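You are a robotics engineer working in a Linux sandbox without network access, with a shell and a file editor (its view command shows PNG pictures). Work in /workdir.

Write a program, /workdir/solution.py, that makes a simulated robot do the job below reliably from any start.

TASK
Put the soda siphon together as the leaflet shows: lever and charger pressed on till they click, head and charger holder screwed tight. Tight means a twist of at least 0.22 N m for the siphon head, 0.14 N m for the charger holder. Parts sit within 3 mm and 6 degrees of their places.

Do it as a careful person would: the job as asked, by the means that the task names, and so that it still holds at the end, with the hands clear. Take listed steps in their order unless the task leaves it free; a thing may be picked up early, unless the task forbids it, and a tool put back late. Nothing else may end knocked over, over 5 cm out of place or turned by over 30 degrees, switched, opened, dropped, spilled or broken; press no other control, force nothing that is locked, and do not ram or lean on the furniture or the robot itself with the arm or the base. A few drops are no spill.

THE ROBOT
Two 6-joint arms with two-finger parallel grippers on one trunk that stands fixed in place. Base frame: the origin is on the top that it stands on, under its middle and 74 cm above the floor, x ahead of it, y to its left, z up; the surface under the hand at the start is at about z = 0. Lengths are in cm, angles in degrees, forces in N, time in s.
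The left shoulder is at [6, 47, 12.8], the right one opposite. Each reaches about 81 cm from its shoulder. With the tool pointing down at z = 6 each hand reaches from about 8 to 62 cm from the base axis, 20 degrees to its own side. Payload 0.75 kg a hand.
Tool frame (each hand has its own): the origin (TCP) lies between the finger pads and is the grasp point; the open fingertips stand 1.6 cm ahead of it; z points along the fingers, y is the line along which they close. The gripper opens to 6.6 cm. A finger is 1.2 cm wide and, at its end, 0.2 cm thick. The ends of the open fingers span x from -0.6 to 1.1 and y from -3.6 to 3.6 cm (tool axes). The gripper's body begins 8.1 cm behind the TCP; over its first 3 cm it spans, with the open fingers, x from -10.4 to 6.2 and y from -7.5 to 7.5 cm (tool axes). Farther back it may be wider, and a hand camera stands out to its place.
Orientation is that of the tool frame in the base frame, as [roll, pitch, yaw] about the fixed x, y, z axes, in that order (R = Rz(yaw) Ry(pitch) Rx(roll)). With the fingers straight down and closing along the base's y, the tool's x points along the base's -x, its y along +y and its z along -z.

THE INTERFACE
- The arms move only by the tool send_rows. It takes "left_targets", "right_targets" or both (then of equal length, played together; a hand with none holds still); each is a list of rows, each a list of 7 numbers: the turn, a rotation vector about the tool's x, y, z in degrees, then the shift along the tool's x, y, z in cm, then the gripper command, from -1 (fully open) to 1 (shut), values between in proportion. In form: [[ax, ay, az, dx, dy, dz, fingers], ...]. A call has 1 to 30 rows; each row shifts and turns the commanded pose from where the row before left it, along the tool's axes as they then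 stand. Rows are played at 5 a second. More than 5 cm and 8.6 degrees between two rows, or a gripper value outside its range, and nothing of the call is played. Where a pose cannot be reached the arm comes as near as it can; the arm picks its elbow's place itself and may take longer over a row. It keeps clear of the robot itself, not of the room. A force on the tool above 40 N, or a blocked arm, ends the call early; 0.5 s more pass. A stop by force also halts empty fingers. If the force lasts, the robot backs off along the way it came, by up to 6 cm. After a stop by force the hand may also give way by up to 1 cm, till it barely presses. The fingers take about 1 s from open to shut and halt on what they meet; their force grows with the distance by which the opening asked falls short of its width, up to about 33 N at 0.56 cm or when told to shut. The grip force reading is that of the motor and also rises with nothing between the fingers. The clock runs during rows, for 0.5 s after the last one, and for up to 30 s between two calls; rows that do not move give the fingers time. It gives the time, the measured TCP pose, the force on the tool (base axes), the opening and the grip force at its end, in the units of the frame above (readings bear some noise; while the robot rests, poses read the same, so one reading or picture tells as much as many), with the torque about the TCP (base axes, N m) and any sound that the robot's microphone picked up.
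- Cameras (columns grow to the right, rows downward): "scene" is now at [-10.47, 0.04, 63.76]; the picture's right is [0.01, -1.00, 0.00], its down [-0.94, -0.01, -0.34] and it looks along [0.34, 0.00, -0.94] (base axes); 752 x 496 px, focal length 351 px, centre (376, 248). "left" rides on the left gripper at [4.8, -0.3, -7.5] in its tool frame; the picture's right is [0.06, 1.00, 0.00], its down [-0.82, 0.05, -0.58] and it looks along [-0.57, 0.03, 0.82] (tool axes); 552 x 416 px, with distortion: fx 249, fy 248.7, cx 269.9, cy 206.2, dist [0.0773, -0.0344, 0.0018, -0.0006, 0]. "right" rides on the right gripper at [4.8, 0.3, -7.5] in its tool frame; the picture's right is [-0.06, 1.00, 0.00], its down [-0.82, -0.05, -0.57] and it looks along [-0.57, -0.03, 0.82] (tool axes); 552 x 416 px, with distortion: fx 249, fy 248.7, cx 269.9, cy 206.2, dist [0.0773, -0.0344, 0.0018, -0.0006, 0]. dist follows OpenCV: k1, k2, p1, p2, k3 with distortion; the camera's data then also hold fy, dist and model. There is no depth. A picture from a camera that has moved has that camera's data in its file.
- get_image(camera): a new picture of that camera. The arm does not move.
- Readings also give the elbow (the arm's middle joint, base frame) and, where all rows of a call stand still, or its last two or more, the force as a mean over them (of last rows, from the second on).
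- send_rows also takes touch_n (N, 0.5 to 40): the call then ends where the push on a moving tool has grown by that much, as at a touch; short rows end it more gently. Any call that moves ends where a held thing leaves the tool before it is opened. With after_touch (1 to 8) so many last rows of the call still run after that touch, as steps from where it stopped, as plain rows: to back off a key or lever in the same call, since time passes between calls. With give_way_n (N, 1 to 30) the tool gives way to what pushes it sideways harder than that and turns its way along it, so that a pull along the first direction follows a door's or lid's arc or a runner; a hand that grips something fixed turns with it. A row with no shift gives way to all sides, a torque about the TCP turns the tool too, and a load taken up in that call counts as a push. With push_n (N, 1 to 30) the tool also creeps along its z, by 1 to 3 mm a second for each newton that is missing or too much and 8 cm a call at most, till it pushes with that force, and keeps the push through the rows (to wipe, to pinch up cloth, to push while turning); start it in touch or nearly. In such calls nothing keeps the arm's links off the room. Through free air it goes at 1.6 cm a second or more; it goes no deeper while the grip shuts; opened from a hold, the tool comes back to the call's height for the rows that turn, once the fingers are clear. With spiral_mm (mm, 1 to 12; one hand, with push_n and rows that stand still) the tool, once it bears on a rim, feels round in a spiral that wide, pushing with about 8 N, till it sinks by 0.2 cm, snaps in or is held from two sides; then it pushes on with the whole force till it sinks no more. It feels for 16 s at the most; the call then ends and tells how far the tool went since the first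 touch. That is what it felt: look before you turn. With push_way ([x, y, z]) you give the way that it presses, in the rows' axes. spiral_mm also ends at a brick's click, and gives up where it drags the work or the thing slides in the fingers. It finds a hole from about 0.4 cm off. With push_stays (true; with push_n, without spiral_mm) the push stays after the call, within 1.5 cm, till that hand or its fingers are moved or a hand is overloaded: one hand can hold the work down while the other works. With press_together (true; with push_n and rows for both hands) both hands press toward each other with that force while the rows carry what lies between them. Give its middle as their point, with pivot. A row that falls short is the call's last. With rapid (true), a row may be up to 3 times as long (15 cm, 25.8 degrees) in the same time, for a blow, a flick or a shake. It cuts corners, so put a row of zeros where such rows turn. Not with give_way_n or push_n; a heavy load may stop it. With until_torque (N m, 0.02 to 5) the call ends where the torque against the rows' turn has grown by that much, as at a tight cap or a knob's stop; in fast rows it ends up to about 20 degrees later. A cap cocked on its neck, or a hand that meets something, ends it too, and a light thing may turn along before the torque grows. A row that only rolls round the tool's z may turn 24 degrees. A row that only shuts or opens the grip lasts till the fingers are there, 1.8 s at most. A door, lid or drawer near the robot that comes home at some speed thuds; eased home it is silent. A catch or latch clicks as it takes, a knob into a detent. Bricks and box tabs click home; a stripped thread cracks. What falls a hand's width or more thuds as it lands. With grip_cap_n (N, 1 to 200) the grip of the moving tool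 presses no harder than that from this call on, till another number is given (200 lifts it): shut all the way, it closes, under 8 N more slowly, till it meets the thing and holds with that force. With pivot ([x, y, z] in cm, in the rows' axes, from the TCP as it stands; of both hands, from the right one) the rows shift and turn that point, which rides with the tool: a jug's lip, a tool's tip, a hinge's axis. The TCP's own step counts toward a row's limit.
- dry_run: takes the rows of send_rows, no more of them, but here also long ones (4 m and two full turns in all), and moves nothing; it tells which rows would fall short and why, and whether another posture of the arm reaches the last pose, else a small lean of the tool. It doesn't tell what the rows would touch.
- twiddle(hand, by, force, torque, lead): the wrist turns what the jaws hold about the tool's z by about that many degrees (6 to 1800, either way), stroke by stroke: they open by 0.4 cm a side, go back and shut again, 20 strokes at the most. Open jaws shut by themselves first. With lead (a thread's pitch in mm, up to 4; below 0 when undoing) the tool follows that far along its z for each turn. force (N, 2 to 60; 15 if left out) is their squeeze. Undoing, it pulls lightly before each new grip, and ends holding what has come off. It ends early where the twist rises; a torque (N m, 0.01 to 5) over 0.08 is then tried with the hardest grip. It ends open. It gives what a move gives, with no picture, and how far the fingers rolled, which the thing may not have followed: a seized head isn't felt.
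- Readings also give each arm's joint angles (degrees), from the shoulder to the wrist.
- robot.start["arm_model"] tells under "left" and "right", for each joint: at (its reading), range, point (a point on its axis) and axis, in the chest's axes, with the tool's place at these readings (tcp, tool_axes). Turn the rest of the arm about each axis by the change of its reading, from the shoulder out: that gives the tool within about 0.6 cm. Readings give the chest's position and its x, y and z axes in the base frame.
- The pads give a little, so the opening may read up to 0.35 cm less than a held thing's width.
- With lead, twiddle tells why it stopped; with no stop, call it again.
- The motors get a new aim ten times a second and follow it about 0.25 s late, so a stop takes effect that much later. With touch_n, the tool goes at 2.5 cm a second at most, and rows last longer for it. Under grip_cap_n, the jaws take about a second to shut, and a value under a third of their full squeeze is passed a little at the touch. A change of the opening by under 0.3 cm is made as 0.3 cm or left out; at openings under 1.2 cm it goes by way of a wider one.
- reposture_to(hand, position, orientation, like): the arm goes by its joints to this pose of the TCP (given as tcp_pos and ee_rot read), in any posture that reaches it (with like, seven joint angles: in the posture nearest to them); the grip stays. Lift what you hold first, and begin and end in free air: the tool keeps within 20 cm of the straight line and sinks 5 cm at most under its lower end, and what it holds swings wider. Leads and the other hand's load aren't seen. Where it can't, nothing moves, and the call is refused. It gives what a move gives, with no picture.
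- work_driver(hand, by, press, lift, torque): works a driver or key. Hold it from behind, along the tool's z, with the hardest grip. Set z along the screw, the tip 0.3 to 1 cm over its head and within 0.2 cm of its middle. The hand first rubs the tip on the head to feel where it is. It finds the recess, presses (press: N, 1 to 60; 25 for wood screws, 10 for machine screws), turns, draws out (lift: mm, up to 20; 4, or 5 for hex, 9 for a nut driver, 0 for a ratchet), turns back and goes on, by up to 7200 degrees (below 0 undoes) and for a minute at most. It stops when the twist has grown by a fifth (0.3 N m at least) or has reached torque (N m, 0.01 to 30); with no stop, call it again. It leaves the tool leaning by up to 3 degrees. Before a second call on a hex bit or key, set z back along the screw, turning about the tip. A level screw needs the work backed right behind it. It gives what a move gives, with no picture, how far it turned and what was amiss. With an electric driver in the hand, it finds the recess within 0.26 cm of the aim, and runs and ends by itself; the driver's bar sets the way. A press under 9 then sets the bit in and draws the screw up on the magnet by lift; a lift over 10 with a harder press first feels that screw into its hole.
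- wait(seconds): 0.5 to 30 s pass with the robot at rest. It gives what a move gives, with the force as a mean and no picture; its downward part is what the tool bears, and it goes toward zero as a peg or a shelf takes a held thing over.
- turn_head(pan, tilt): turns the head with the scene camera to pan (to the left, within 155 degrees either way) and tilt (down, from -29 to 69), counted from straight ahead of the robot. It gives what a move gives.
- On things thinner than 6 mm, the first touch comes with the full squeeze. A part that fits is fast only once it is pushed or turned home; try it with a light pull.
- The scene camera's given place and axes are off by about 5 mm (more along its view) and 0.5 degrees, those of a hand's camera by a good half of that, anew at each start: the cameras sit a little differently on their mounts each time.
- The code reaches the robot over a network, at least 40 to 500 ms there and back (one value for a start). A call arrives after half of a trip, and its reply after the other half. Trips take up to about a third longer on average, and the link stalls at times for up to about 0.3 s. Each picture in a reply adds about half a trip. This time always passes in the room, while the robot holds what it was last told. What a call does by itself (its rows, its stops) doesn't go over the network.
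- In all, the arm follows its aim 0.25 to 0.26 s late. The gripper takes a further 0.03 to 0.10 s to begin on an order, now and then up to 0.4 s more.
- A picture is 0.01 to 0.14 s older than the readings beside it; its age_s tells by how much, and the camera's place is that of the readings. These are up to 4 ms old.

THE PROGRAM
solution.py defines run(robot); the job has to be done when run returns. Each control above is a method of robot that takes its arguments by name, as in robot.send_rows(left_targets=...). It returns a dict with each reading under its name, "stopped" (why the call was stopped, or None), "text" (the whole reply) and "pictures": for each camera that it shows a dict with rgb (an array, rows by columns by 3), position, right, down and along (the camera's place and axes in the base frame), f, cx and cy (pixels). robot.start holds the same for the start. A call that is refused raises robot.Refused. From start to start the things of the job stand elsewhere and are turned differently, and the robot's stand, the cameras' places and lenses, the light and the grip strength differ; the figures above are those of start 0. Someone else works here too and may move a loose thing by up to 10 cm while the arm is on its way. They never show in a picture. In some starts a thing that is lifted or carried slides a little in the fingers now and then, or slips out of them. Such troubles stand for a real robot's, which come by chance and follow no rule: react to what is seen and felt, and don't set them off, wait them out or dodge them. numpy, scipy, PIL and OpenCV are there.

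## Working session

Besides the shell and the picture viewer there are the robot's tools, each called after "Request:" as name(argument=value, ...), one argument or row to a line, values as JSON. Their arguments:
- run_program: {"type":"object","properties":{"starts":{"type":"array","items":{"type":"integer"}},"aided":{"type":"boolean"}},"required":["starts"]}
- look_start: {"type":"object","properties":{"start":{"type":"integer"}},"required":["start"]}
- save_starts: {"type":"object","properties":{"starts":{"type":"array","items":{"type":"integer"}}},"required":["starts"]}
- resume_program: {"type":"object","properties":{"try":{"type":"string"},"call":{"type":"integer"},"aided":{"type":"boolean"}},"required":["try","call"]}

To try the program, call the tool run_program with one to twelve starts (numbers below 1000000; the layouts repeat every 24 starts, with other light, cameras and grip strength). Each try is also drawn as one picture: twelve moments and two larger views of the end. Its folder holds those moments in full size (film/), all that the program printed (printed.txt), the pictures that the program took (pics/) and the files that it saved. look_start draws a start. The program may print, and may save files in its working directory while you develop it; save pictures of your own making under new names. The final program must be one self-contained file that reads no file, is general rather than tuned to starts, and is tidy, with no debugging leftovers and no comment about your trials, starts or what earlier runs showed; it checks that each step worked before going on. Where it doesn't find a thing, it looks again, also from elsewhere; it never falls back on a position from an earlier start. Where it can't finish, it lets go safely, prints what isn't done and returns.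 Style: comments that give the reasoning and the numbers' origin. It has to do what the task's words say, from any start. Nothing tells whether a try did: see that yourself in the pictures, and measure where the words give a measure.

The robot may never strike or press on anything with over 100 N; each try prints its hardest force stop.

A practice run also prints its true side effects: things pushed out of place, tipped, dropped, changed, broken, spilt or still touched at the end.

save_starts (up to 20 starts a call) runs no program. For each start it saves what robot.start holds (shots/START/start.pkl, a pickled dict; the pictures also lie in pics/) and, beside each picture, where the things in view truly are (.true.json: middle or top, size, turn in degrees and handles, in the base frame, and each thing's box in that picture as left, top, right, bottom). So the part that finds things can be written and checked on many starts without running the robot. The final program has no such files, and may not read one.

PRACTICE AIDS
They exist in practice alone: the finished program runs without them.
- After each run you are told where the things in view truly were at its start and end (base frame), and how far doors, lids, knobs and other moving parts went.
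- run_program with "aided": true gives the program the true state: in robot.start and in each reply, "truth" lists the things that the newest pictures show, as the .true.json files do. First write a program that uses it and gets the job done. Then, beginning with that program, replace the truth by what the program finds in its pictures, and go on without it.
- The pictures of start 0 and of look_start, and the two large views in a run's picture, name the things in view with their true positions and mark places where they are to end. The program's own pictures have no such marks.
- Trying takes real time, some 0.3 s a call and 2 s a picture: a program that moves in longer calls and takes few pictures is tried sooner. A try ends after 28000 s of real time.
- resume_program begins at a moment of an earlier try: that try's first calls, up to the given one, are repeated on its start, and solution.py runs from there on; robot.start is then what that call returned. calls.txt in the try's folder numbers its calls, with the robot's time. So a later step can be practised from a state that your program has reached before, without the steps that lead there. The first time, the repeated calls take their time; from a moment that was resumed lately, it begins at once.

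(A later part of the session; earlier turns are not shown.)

```bash
cd /workdir && cat exp/dev.py exp/h.py; cat tools/build.sh
```

```text
import pickle, os, traceback
np.set_printoptions(precision=2, suppress=True, linewidth=200)
LOG, SHOWN, REC = [], [], []


def note(*a):
    LOG.append(f"{len(REC[0].calls) + REC[0].base - 1 if REC else 0:3d} " + " ".join(f"{x:.2f}" if isinstance(x, float) else str(x) for x in a))


def show(view, name, T, things=(), sz=240):
    shape = SHAPES[name]
    held, view.held = view.held, [h for h in view.held if h[0] is not shape]
    P, u, n, l, p = view.outline(shape, T, things)
    view.held = held
    H, W = view.rgb.shape[:2]
    w = u if len(u) > 5 and name != "bottle" else view.project(apply(T, shape.mid[shape.mid[:, 2] > shape.mid[:, 2].max() - 3]))
    lo, hi = np.clip(w.min(0), 0, [W, H]), np.clip(w.max(0), 0, [W, H])
    c, k = (lo + hi) / 2, sz / ((hi - lo).max() * 1.3 + 30)
    A = np.array([[k, 0, sz / 2 - k * c[0]], [0, k, sz / 2 - k * c[1]]])
    im = cv2.warpAffine(view.rgb[..., ::-1], A, (sz, sz), flags=cv2.INTER_CUBIC)
    if len(u):
        off, sure = view.edges(u, n, p, 1.5)
        for q, g in zip(u @ A[:, :2].T + A[:, 2], sure * ramp(abs(off), 1.6, .6)):
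            cv2.circle(im, tuple((q * 16).astype(int)), 12, (0, 255, 0) if g > .4 else (255, 0, 255), -1, cv2.LINE_AA, 4)
    label = f"{len(REC[0].calls) + REC[0].base - 1 if REC else 0} {name}"
    cv2.putText(im, label, (3, 13), 0, 0.45, (0, 0, 0), 3); cv2.putText(im, label, (3, 13), 0, 0.45, (0, 255, 255), 1)
    SHOWN.append(im)


class Rec:
    def __init__(s, robot):
        s._r = robot; s.start = robot.start; s.Refused = robot.Refused; s.calls = [('start', {}, robot.start)]; s.base = 0; REC[:] = [s]

    def __getattr__(s, n):
        f = getattr(s._r, n)
        def g(**k):
            r = f(**k); s.calls.append((n, k, r))
            odd = [l for l in r.get("text", "").split("\n") if l and not l.startswith(("time", "left", "right", "chest", "head pan", "picture"))]
            if odd and n != "get_image":
                note("TEXT", odd, [k for k in r if not k.startswith(("time", "left", "right", "chest", "head pan", "picture", "text", "stopped"))])
            return r
        return g

    def dump(s):
        pickle.dump(s.calls, open('calls.pkl', 'wb'))
        open('log.txt', 'w').write("\n".join(LOG) + "\n")
        for k in range(0, len(SHOWN), 32):
            ims = SHOWN[k:k + 32]
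            ims += [ims[0] * 0] * (-len(ims) % 8)
            cv2.imwrite(f'shown{k // 32}.png', np.concatenate([np.concatenate(ims[j:j + 8], 1) for j in range(0, len(ims), 8)]))


def save(job, tag):
    n = len(REC[0].calls) + REC[0].base - 1
    note("SAVE", tag)
    state = {k: v for k, v in job.__dict__.items() if k not in ("robot", "arms")}
    state = {k: ("ARM", v.hand) if isinstance(v, Arm) else v for k, v in state.items()}
    pickle.dump((n, state, [{k: v for k, v in a.__dict__.items() if k not in ("robot", "other")} for a in job.arms]), open(f"state_{tag}.pkl", "wb"))


def load(robot, path, call=None):
    n, state, arms = pickle.load(open(path, "rb"))
    job = Job.__new__(Job)
    job.robot, job.arms = robot, tuple(Arm.__new__(Arm) for _ in arms)
    for a, d, o in zip(job.arms, arms, job.arms[::-1]):
        a.__dict__.update({'readings': 1, **d}, robot=robot, other=o)
    job.__dict__.update({k: job.arms[v[1] == "right"] if isinstance(v, tuple) and len(v) == 2 and isinstance(v[0], str) and v[0] == "ARM" else v for k, v in state.items()})
    robot.base = call or n
    if call:
        for a in job.arms:
            a.read(robot.start)
            a.aim, a.readings = a.felt_aim(), 1
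    return job


def run(robot):
    robot = Rec(robot)
    try:
        main(robot)
    except Exception:
        note(traceback.format_exc())
        print(traceback.format_exc()[-400:])
    finally:
        robot.dump()

SOLIDS["work"] = [post(6.4, 14, 21), post(14, 24, 60)]
FLANK = Shape(lathe([(3, 0.9), (3, 11)], "teal"), grain=0.3)
SHAPES["flank"] = FLANK


def hold(self, arm):
    azimuth, tilt, high = np.mgrid[0:360:10, 70:91:10, 6.5:10.1:1].reshape(3, -1)
    loads = inv(pose(high[:, None] * Z, aimed(azimuth, tilt)) @ pose(-0.6 * Z))
    bottle = pose(self.things["bottle"][:3, 3])
    things = {**without(self.things, "bottle", *self.fitted), "work": bottle}
    starts, costs = postures(arm, from_behind(bottle @ inv(loads), 6), things, opening=OPEN, load=None)
    k = costs.argmin()
    note("hold", arm.hand, costs[k], azimuth[k], tilt[k], high[k], starts[k], (costs < 99).sum())
    arm.opening = OPEN
    arm.travel(starts[k], self.things)
    note("at", arm.q, starts[k])
    for back in (3.5, 0):
        view = self.look(arm)
        frame = pose(bottle[:3, 3], rot(azimuth[k] * Z))
        T, share = fit(FLANK, bottle, [view], (0.05, 0.4, 0.01, 0.01, 0.01, 0.01), frame=frame)
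        note("flank", share, gap(bottle, T))
        show(view, "flank", T)
        bottle = T
        arm.slide(bottle @ inv(loads[k]) @ pose(-back * Z), 0.6)
    arm.grip(0, grip_cap_n=200)
    note("held", arm.width, arm.reply[arm.hand + "_grasp_force"], gap(arm.tool, bottle @ inv(loads[k])))


def felt(arm, tag=""):
    r, h = arm.reply, arm.hand
    note(tag, arm.tool[:3, 3], f"q6 {arm.q[5]:.1f}", "F", r[h + "_force"], "T", r[h + "_torque"], "w", arm.width, r["stopped"])




def press(arm, most=30):
    for f in np.arange(4, most, 2.0):
        arm.push(-f * Z)
        felt(arm, f"push {f} {arm.bearing(-Z):.1f}")
        if arm.reply.get("heard") or norm(arm.reply[arm.hand + "_force"]) > 35:
            break
    arm.push(-2 * Z, rows=6)
    felt(arm, f"eased {arm.bearing(-Z):.1f}")


def truth(job, *names):
    r = job.robot.get_image(camera="right")
    t = r.get("truth", [])
    t = t.get("things", t) if isinstance(t, dict) else t
    note("TRUTH", [(o["name"][-6:], o["centre"], o.get("foot_top_z"), o.get("yaw"), o.get("tilt")) for o in t if any(n in o["name"] for n in names)])


import copy


def imagined(view, tool):
    other = copy.copy(view)
    other.tool, other.camera = tool, tool @ inv(view.tool) @ view.camera
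    other.held = [(shape, tool @ inv(view.tool) @ T) for shape, T in view.held]
    return other


def line_up2(self, arm, name):
    step, views = STEPS[name], []
    base = step.base
    goal = self.carry(arm, self.goals(name), step.entry + 2.5)
    home = inv(self.things[base]) @ goal
    view = self.look(arm)
    self.in_hand(arm, view)
    view.held = [(SHAPES[name], view.tool @ arm.load[1])]
    top = arm.tool
    side = unit(top[:3, 1] * (1, 1, 0))
    ahead = np.cross(side, Z)
    shifts = np.mgrid[-7.5:7.6:2.5, -5:5.1:2.5, -5:2.6:2.5].reshape(3, -1).T
    tools = pose(shifts @ np.array([ahead, side, Z])) @ top
    flat = pose(shifts * (1, 1, 0) @ np.array([ahead, side, Z])) @ top
    q = arm.joints(np.stack([flat, (flat + tools) / 2, tools], 1))
    ok = in_range(q).all(1)
    ok[ok] = arm.clearance(q[ok].reshape(-1, 6), self.things).reshape(-1, 3).min(1) > 1
    others = list(without(self.things, base).items())
    merit = np.array([imagined(view, T).outline(SHAPES[base], self.things[base], others)[3].sum() if k else 0 for T, k in zip(tools, ok)]) / (1 + norm(shifts, axis=1) / 8)
    picks = [np.where(s * shifts[:, 1] > 0, merit, -1).argmax() for s in (1, -1)]
    for k in picks:
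        note("vantage", shifts[k], merit[k])
        arm.slide(flat[k]); arm.slide(tools[k])
        views.append(self.look(arm))
        self.in_hand(arm, views[-1])
        views[-1].held = [(SHAPES[name], views[-1].tool @ arm.load[1])]
        T, share = fit(SHAPES[base], self.things[base], views, (0.25, 0.25, 0.1, 0.01, 0.01, 4) if base == 'head' else (0.25, 0.25, 0.1, 1.5, 1.5, 0.01), others)
        note("target", base, share, gap(self.things[base], T))
        show(views[-1], base, T, others)
        self.things[base] = T
        arm.slide(flat[k])
    goal = self.things[base] @ home
    arm.slide(pose((step.entry + 1.0) * Z) @ goal @ inv(arm.load[1]))
    return goal


#!/bin/bash
# usage: build.sh [extra files]
cd /workdir; cat src/*.py "$@" > solution.py; python3 -m py_compile solution.py && wc -l solution.py
```

```bash
cd /workdir && for f in m2 m3 m4 m6 m7 m8; do echo "#### $f"; cat exp/$f.py; done
```

```text
#### m2

SOLIDS["work"] = [post(6.4, 14, 21), post(14, 24, 60)]
FLANK = Shape(lathe([(3, 0.9), (3, 11)], "teal"), grain=0.3)
SHAPES["flank"] = FLANK


def hold(self, arm):
    azimuth, tilt, high = np.mgrid[0:360:10, 70:91:10, 6.5:10.1:1].reshape(3, -1)
    loads = inv(pose(high[:, None] * Z, aimed(azimuth, tilt)) @ pose(-0.6 * Z))
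    bottle = pose(self.things["bottle"][:3, 3])
    things = {**without(self.things, "bottle"), "work": bottle}
    starts, costs = postures(arm, from_behind(bottle @ inv(loads), 6), things, opening=OPEN, load=None)
    k = costs.argmin()
    note("hold", arm.hand, costs[k], azimuth[k], tilt[k], high[k], starts[k], (costs < 99).sum())
    arm.opening = OPEN
    arm.travel(starts[k], self.things)
    note("at", arm.q, starts[k])
    for back in (3.5, 0):
        view = self.look(arm)
        frame = pose(bottle[:3, 3], rot(azimuth[k] * Z))
        T, share = fit(FLANK, bottle, [view], (0.05, 0.4, 0.01, 0.01, 0.01, 0.01), frame=frame)
        note("flank", share, gap(bottle, T))
        show(view, "flank", T)
        bottle = T
        arm.slide(bottle @ inv(loads[k]) @ pose(-back * Z), 0.6)
        arm.settle(bottle @ inv(loads[k]) @ pose(-back * Z), within=0.1, tries=2)
    arm.grip(0, grip_cap_n=200)
    note("held", arm.width, arm.reply[arm.hand + "_grasp_force"], gap(arm.tool, bottle @ inv(loads[k])))


def felt(arm, tag=""):
    r, h = arm.reply, arm.hand
    note(tag, arm.tool[:3, 3], f"q6 {arm.q[5]:.1f}", "F", r[h + "_force"], "T", r[h + "_torque"], "w", arm.width, r["stopped"])


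def main(robot):
    job = load(robot, "/workdir/runs/013_start5/state_gas.pkl")
    left, right = job.arms
    note({k: v[:3, 3] for k, v in job.things.items()})
    job.park(left)
    hold(job, left)
    save(job, "hold")
    name = "head"
    cost, arm, ld, start = job.plan(name, [right], job.goals(name), STEPS[name].entry + 2.5, leaning(0))
    note("plan", name, cost, start, ld[:3, 2])
    job.take(name, arm, ld, start)
    goal = job.line_up(arm, name)
    job.lower(arm, goal, STEPS[name].entry + 0.4, 2.2)
    save(job, "over")
    for z in np.arange(2.0, -0.7, -0.2):
        arm.slide(pose(z * Z) @ goal @ inv(arm.load[1]), 0.2, learn=0)
        felt(arm, f"z {z:.1f} head {(arm.tool @ arm.load[1])[2, 3]:.2f}")
        if (arm.tool @ arm.load[1] - goal)[2, 3] - z > 0.6:
            break
    view = job.look(arm)
    job.in_hand(arm, view)
    save(job, "on")
    print(robot.calls[-2][2]["text"])
#### m3

def main(robot):
    job = load(robot, "/workdir/runs/014_start5/state_on.pkl")
    left, arm = job.arms
    name = "head"
    arm.aim = arm.felt_aim()
    job.release(arm, 1.2)
    job.withdraw(arm, 4)
    T = pose(job.things[name][:3, 3], rot(heading(job.things[name][:3, 0]) * Z))
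    for stroke in range(9):
        tools = T @ pose((0, 0, 1.7), aimed(np.array([135.0, -45]), 0)) @ pose(-TIP * Z)
        q = arm.joints(tools, 1)
        k = q[:, 5].argmin() if q[:, 5].min() > -168 else q[:, 5].argmax()
        ld = inv(tools[k]) @ T
        up = arm.joints(pose(4.0 * Z) @ tools[k], 1)
        arm.follow(between(arm.q, up, eased(int(abs(up - arm.q).max() / 6) + 2)), free=True)
        view = job.look(arm)
        T2, share = fit(SHAPES[name], T, [view], (0.15, 0.15, 0.15, 1, 1, 8))
        note("seen", share, gap(T, T2), T2[:3, 3], T2[:3, 2], heading(T2[:3, 0]))
        show(view, name, T2)
        T = pose(T2[:3, 3], rot(heading(T2[:3, 0]) * Z))
        if arm.approach(T @ inv(ld), -Z, 0.8) > 0.2:
            break
        arm.grip(0, grip_cap_n=200)
        felt(arm, "gripped")
        start, turned, done = arm.tool, 0, False
        most = 168 - arm.q[5]
        most = min(most, 180 * round(most / 180 + 0.2))
        arm.push(-3 * Z, hold=0)
        while turned < most - 1:
            step = min(30, most - turned)
            arm.play(arm.aim + np.outer(np.arange(1, 7) / 6, [0, 0, 0, 0, 0, step]), until_torque=0.15)
            turned += step
            felt(arm, f"turned {turned:.0f}")
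            if arm.reply["stopped"] or abs(arm.reply["right_torque"][2]) > 0.2:
                done = True
                break
        T = pose(T[:2, 3].tolist() + [(arm.tool @ inv(start) @ T)[2, 3]], rot(heading((arm.tool @ inv(start) @ T)[:3, 0]) * Z))
        job.things[name] = T
        if done:
            break
        arm.push(0 * Z, hold=0)
        arm.grip(5.3)
        arm.slide(pose(4 * Z) @ arm.tool)
    save(job, "tight")
    print(arm.reply["stopped"])
#### m4

def main(robot):
    job = load(robot, "/workdir/runs/014_start5/state_hold.pkl")
    left, arm = job.arms
    q0 = arm.joints(pose((17, -1, 22), aimed(60, 0)), 1)
    arm.travel(q0, job.things)
    base = arm.aim.copy()
    out = []
    def go(tag, d, rows=3, n=1):
        a = arm.aim
        arm.play(list(between(a, base + d, np.arange(1, n + 1) / n)) + [base + d] * (rows - 1))
        out.append((tag, d, arm.q.copy(), arm.reply))
    for k in range(3):
        go("creep", np.zeros(6))
    s = np.r_[np.arange(1, 13), np.arange(11, -13, -1), np.arange(-11, 1)] * 0.15
    for v in s:
        go("all", v * np.array([0.5, 1.5, -1, 0.5, 1, 1]))
    for n in (1, 4, 10):
        for v in (1, -1, 1):
            go(f"big{n}", v * np.array([1.5, 2.5, -3, 1.5, 2, 3]) * (0.5 if n == 1 else 1), 1, n)
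            go("creep", out[-1][1], 1)
            go("creep", out[-1][1], 4)
    pickle.dump((base, out), open("stair.pkl", "wb"))
#### m6

def main(robot):
    job = load(robot, "/workdir/runs/017_start5/state_tight.pkl", 358)
    left, arm = job.arms
    left.opening, arm.opening = 0, 3.17
    job.fitted = ["head"]
    for n in ("neck tube", "dip tube", "gasket"):
        job.things.pop(n)
    job.things["head"] = pose((21.03, -5.72, 14.18), rot(-43 * Z))
    job.things["bottle"] = pose((21.03, -5.72, 0))
    name = "lever"
    job.things[name] = pose((6.6, 1.2, 0)) @ job.things[name]
    cost, arm, ld, start = job.plan(name, [arm], job.goals(name), STEPS[name].entry + 2.5, leaning(0))
    note("plan", name, cost, start, ld[:3, 2])
    job.take(name, arm, ld, start)
    goal = job.line_up(arm, name)
    save(job, "over")
    tool = goal @ inv(arm.load[1])
    left_ = arm.creep(pose(-0.3 * Z) @ tool, -Z, arm.load[1][:3, 3])
    note("left", left_, (arm.tool @ arm.load[1])[:3, 3], job.things["head"][:3, 3])
    job.in_hand(arm, job.look(arm))
    save(job, "on")
    for f in range(4, 31, 2):
        arm.push(-f * Z)
        felt(arm, f"push {f} {arm.bearing(-Z):.1f}")
    job.in_hand(arm, job.look(arm))
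    job.release(arm)
    job.withdraw(arm, 4)
    view = job.look(arm)
    T, share = fit(SHAPES[name], job.things[name], [view], (0.1, 0.1, 0.2, 2, 2, 2))
    H, share2 = fit(SHAPES["head"], job.things["head"], [view], (0.1, 0.1, 0.1, 0.1, 0.1, 2), [(name, T)])
    note("end", share, share2, gap(np.eye(4), inv(H) @ T))
    show(view, name, T)
    show(view, "head", H, [(name, T)])
    job.things[name], job.things["head"] = T, H
    job.fitted.append(name)
    save(job, "lever")
#### m7
import copy


def imagined(view, tool):
    other = copy.copy(view)
    other.tool, other.camera = tool, tool @ inv(view.tool) @ view.camera
    other.held = [(shape, tool @ inv(view.tool) @ T) for shape, T in view.held]
    return other


def line_up2(self, arm, name):
    step, views = STEPS[name], []
    base = "head"
    goal = self.carry(arm, self.goals(name), step.entry + 2.5)
    home = inv(self.things[base]) @ goal
    view = self.look(arm)
    self.in_hand(arm, view)
    view.held = [(SHAPES[name], view.tool @ arm.load[1])]
    top = arm.tool
    side = unit(top[:3, 1] * (1, 1, 0))
    ahead = np.cross(side, Z)
    shifts = np.mgrid[-7.5:7.6:2.5, -5:5.1:2.5, -5:2.6:2.5].reshape(3, -1).T
    tools = pose(shifts @ np.array([ahead, side, Z])) @ top
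    flat = pose(shifts * (1, 1, 0) @ np.array([ahead, side, Z])) @ top
    q = arm.joints(np.stack([flat, (flat + tools) / 2, tools], 1))
    ok = in_range(q).all(1)
    ok[ok] = arm.clearance(q[ok].reshape(-1, 6), self.things).reshape(-1, 3).min(1) > 1
    others = list(without(self.things, base).items())
    merit = np.array([imagined(view, T).outline(SHAPES[base], self.things[base], others)[3].sum() if k else 0 for T, k in zip(tools, ok)]) / (1 + norm(shifts, axis=1) / 8)
    picks = [np.where(s * shifts[:, 1] > 0, merit, -1).argmax() for s in (1, -1)]
    for k in picks:
        note("vantage", shifts[k], merit[k])
        arm.slide(flat[k]); arm.slide(tools[k])
        views.append(self.look(arm))
        self.in_hand(arm, views[-1])
        views[-1].held = [(SHAPES[name], views[-1].tool @ arm.load[1])]
        T, share = fit(SHAPES[base], self.things[base], views, (0.25, 0.25, 0.1, 0.01, 0.01, 4), others)
        note("target", base, share, gap(self.things[base], T))
        show(views[-1], base, T, others)
        self.update(base, T)
        arm.slide(flat[k])
    goal = self.things[base] @ home
    arm.slide(pose((step.entry + 1.0) * Z) @ goal @ inv(arm.load[1]))
    return goal


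def main(robot):
    job = load(robot, "/workdir/runs/022_start5/state_on.pkl", 418)
    left, arm = job.arms
    arm.load, arm.opening = None, 0
    job.things["lever"] = job.things["head"] @ pose(4.63 * Z)
    job.fitted.append("lever")
    arm.slide(pose(3 * Z) @ arm.tool, free=True)
    name = "charger"
    cost, arm, ld, start = job.plan(name, [arm], job.goals(name), STEPS[name].entry + 2.5, lambda L: 4 * leaning(-75)(L))
    note("plan", name, cost, start, ld[:3, 2])
    job.take(name, arm, ld, start)
    goal = line_up2(job, arm, name)
    save(job, "over")
    tool = goal @ inv(arm.load[1])
    left_ = arm.creep(pose(-0.6 * Z) @ tool, -Z, arm.load[1][:3, 3])
    note("left", left_, (arm.tool @ arm.load[1])[:3, 3], job.things["head"][:3, 3])
    job.in_hand(arm, job.look(arm))
    truth(job, "charger", "head", "lever")
    save(job, "on")
#### m8


def yaws(job):
    t = job.robot.get_image(camera="right").get("truth", [])
    t = t.get("things", t) if isinstance(t, dict) else t
    return [(o["name"][-4:], o.get("yaw"), o.get("tilt")) for o in t if o["name"][-4:] in ("head", "ttle")]


def main(robot):
    job = load(robot, "/workdir/runs/017_start5/state_tight.pkl", 321)
    left, arm = job.arms
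    left.opening = arm.opening = 0
    def go(d, look=False):
        arm.play([arm.aim + [0, 0, 0, 0, 0, d]])
        note(f"aim {arm.aim[5]:.1f} q6 {arm.q[5]:.2f}", arm.reply["right_torque"][2], "left", left.reply["left_torque"][2], yaws(job) if look else "")
        return arm.reply["right_torque"][2]
    def tighten(tag):
        note(tag, yaws(job))
        for k in range(14):
            if go(1.5) > 0.52:
                break
        go(-1.8, True)
    go(6)
    tighten("first")
    robot.wait(seconds=30); robot.wait(seconds=30)
    tighten("after a minute")
    arm.push(0 * Z); arm.grip(5.3); robot.wait(seconds=10); arm.grip(0)
    tighten("after letting go")
    left.grip(OPEN); robot.wait(seconds=5); left.grip(0)
    tighten("after left let go")
    left.grip(OPEN)
    T = arm.tool
    arm.slide(pose(2 * Z) @ T); robot.wait(seconds=10); arm.approach(pose(-0.2 * Z) @ T, -Z)
    left.grip(0)
    tighten("after lifting")
```

```bash
cd /workdir && cat tools/lib.py tools/mock.py tools/t_plan.py tools/maps.py tools/off.py tools/calls.py; ls runs | tail -40; ls
```

```text
import sys,pickle,json,glob,time,os
_R='/workdir/'
for _f in sorted(glob.glob(_R+'src/*.py')): exec(compile(open(_f).read(),_f,'exec'))
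def note(*a):pass
def show(*a,**k):pass
sys.path.insert(0,_R+'tools')
from sheet import sheet
np.set_printoptions(precision=2,suppress=True,linewidth=200)
def overlay(view,items,things=(),box_=None,sz=None,gain=1.):
    """items: (shape,T)"""
    O=[view.outline(s,T,things) for s,T in items]
    H,W=view.rgb.shape[:2];A=np.array([[1.,0,0],[0,1,0]]);size=(W,H)
    if sz:
        u=np.concatenate([view.project(apply(T,s.mid[::7])) for s,T in items]);lo=np.clip(u.min(0),0,[W,H]);hi=np.clip(u.max(0),0,[W,H]);c=(lo+hi)/2;k=sz/((hi-lo).max()*1.15+24)
        A=np.array([[k,0,sz/2-k*c[0]],[0,k,sz/2-k*c[1]]]);size=(sz,sz)
    im=cv2.warpAffine(view.rgb[...,::-1],A,size,flags=cv2.INTER_CUBIC);im=(255*(im/255)**(1/gain)).astype(np.uint8)
    for P,u,n,l,p in O:
        if not len(u): continue
        off,sure=view.edges(u,n,p,1.5)
        for q,g in zip(u@A[:,:2].T+A[:,2],sure*ramp(abs(off),1.6,.6)): cv2.circle(im,tuple((q*16).astype(int)),14,(0,255,0) if g>.4 else (255,0,255),-1,cv2.LINE_AA,4)
    return im
"""kinematic stand-in for the robot: checks rows, plays them ideally"""
from lib import *
class Mock:
    class Refused(Exception): pass
    def __init__(s,start,verbose=False):
        s.start=start;s.t=0;s.n=0;s.q={h:np.delete(start[h+'_joint angles'],2) for h in SIDE};s.w={h:6.6 for h in SIDE}
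        s.cmd={h:forward(s.q[h]+Arm.lag(type('A',(),{'hand':h}),s.q[h],0),h) for h in SIDE};s.qc=dict(s.q);s.trace=[];s.pics=0
    def reply(s):
        r={'stopped':None,'text':'','time':s.t}
        for h in SIDE:
            T=forward(s.q[h],h);r.update({h+'_tcp_pos':list(T[:3,3]),h+'_ee_rot':list(Rotation.from_matrix(T[:3,:3]).as_euler('xyz',degrees=True)),h+'_joint angles':list(np.insert(s.q[h],2,0)),h+'_gripper_width':s.w[h],h+'_torque':[0,0,0],h+'_force':[0,0,0],h+'_grasp_force':0})
        return r
    def send_rows(s,**k):
        s.n+=1
        for h in SIDE:
            rows=k.get(h+'_targets')
            if not rows: continue
            assert len(rows)<=30
            for r in rows:
                assert norm(r[:3])<=8.6 and norm(r[3:6])<=5 and abs(r[6])<=1,r
                s.cmd[h]=s.cmd[h]@pose(r[3:6],rot(r[:3]));c=[backward(s.cmd[h],h,b) for b in(1,-1)];q=min(c,key=lambda q:abs(q-s.qc[h]).max())
                if abs(q[4])>3: assert abs(q-s.qc[h]).max()<30,(h,q,s.qc[h]);s.qc[h]=q
                lag=lambda sl:Arm.lag(type('A',(),{'hand':h}),s.qc[h],sl);s.q[h]=np.clip(s.q[h],s.qc[h]-lag(1),s.qc[h]-lag(-1));s.w[h]=(1-r[6])*3.3;s.trace.append((h,s.q[h]))
            s.t+=len(rows)*.2+1
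        return s.reply()
    def dry_run(s,**k): return {'text':'every row is in reach'}
    def turn_head(s,**k): return s.reply()
    def wait(s,**k): return s.reply()
    def get_image(s,camera):
        s.pics+=1;p=dict(s.start['pictures'][camera])
        if camera!='scene':
            T=forward(s.q[camera],camera)@inv(forward(np.delete(s.start[camera+'_joint angles'],2),camera))@given_pose(p);p.update(position=T[:3,3],right=T[:3,0],down=T[:3,1],along=T[:3,2])
        return {'pictures':{camera:p}}
import sys;sys.path.insert(0,'/workdir/tools')
from t_find import *
from mock import Mock
def layout(s):
    m=Mock(pickle.load(open(f'shots/{s}/start.pkl','rb')));c=Cell(m)
    scene=c.look();scene.wood=np.median(scene.table_colours(),0);c.things['leaflet'],sh=find_leaflet(scene)
    for o in json.load(open(f'shots/{s}/pics/000_scene.true.json'))['things']+EXTRA.get(s%24,[]):
        n=NAMES.get(o['name'],o['name'])
        if n!='leaflet': c.things[n]=true_pose(n,o)
    if 'block' not in c.things:
        o=[o for o in json.load(open(f'shots/{s}/pics/000_scene.true.json'))['things'] if o['name']=='dip tube'][0];c.things['block']=true_pose('block',o)
    for a in c.arms:
        side=SIDE[a.hand];a.q=a.joints(pose((27, 44 * side, 29), aimed(-20 * side, 0)), 1)
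    return c
EXTRA={18:[dict(name='lever',centre=[-8.9,1,.9],yaw=-145)]}
if __name__=='__main__':
  for s in range(24):
    c=layout(s);out=f'{s:2d}'
    for n,g in GRIPS.items():
        if n not in c.things: out+=f' {n} missing';continue
        tl=grasps(n,c.things[n]);out+=' |'+n[:4]
        for a in c.arms:
            q,cost=postures(a,from_behind(tl),without(c.things,n),opening=min(g.width+1.6,6.6),near=('table',))
            t=tilt_of(tl)[cost<99];out+=' '+(f'{t[abs(t).argmin()]:3.0f}' if len(t) else '  -')
    print(out)
import sys;sys.path.insert(0,'/workdir/tools')
from t_plan import *
COL={'bottle':(160,140,0),'neck tube':(170,170,170),'dip tube':(90,90,90),'gasket':(0,0,255),'head':(200,0,200),'lever':(0,150,0),'charger':(0,190,230),'holder':(0,0,0),'block':(170,210,230),'leaflet':(255,200,200)}
def draw(things,title,marks=(),k=3.7):
    W,H=int(86*k),int(58*k);im=np.full((H,W,3),255,np.uint8);f=lambda p:np.c_[W/2-p[:,1]*k,(40-p[:,0])*k].astype(np.int32)
    for n in sorted(things,key=lambda n:n not in('block','leaflet')):
        cv2.fillConvexPoly(im,cv2.convexHull(f(apply(things[n],SHAPES[n].mid))),COL[n])
    cv2.circle(im,tuple(f(np.zeros((1,3)))[0].tolist()),int(5*k),(120,80,80),-1)
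    for y in(47,-47):
        for r in (10.4,44,50): cv2.circle(im,tuple(f(np.array([[6,y,0.]]))[0].tolist()),int(r*k),(190,190,190),1)
    for p,c in marks: cv2.circle(im,tuple(f(np.array([p],float))[0].tolist()),int(3.1*k),c,2)
    cv2.putText(im,title,(3,14),0,.5,(0,0,0));cv2.rectangle(im,(0,0),(W-1,H-1),(0,0,0));return im
if __name__=='__main__':
    L=[layout(s).things for s in range(24)];pickle.dump(L,open('view/layouts.pkl','wb'))
    I=[draw(t,str(s)) for s,t in enumerate(L)]
    cv2.imwrite('view/a.png',np.concatenate([np.concatenate(I[j:j+6],1) for j in range(0,24,6)]))
import sys;sys.path.insert(0,'/workdir/tools')
from lib import *
_n,_s=note,show
exec(open('/workdir/exp/dev.py').read());note,show=_n,_s
class Dummy: pass
def state(path): return load(Dummy(),'/workdir/runs/'+path)
class Replay:
    """gives back the recorded replies in order"""
    class Refused(Exception): pass
    def __init__(s,d,first=0):
        s.C=pickle.load(open(f'/workdir/runs/{d}/calls.pkl','rb'));s.k=first;s.start=s.C[first][2]
    def __getattr__(s,n):
        def g(**k):
            s.k+=1;assert s.C[s.k][0]==n,(s.k,n,s.C[s.k][0]);return s.C[s.k][2]
        return g
def at(job,d,k):
    """put the job's arms where they were at recorded call k, and take that picture if it is one"""
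    R=Replay(d,k-1);job.robot=R
    for a in job.arms: a.robot=R;a.read([c[2] for c in R.C[:k+1] if 'left_tcp_pos' in c[2]][-1])
    if R.C[k][0]=='get_image':
        c=R.C[k][1]['camera'];return job.look(None if c=='scene' else job.arms[c=='right'])
import pickle,sys,numpy as np
np.set_printoptions(precision=2,suppress=True,linewidth=220)
d,base,a,b,h=sys.argv[1],int(sys.argv[2]),int(sys.argv[3]),int(sys.argv[4]),sys.argv[5]
C=pickle.load(open(f'/workdir/runs/{d}/calls.pkl','rb'))
for k in range(a,b+1):
    c=C[k-base];r=c[2]
    if h+'_tcp_pos' in r:
        rows=np.array(c[1].get(h+'_targets',[[0]*7]))
        print(k,len(rows),rows[:,:6].sum(0),round(rows[-1,6],2),r[h+'_tcp_pos'],r[h+'_ee_rot'],'F',r[h+'_force'],'T',r[h+'_torque'],r.get('heard'),r[h+'_gripper_width'],r['stopped'] and r['stopped'][:60])
    else: print(k,c[0])
009_start3
010_start3
011_start0
011_start18
011_start9
012_start0
012_start1
012_start15
012_start18
012_start2
012_start3
012_start4
012_start5
012_start6
012_start7
012_start8
012_start9
013_start0
013_start5
014_start5
015_start5
016_start5
017_start5
018_start5
019_start5
020_start5
021_start5
022_start5
023_start5
024_start5
025_start5
026_start5
027_start5
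028_start5
029_start5
030_start5
031_start5
032_start5
033_start5
034_start5
__pycache__
exp
pics
runs
shots
solution.py
src
start0
tools
view
```

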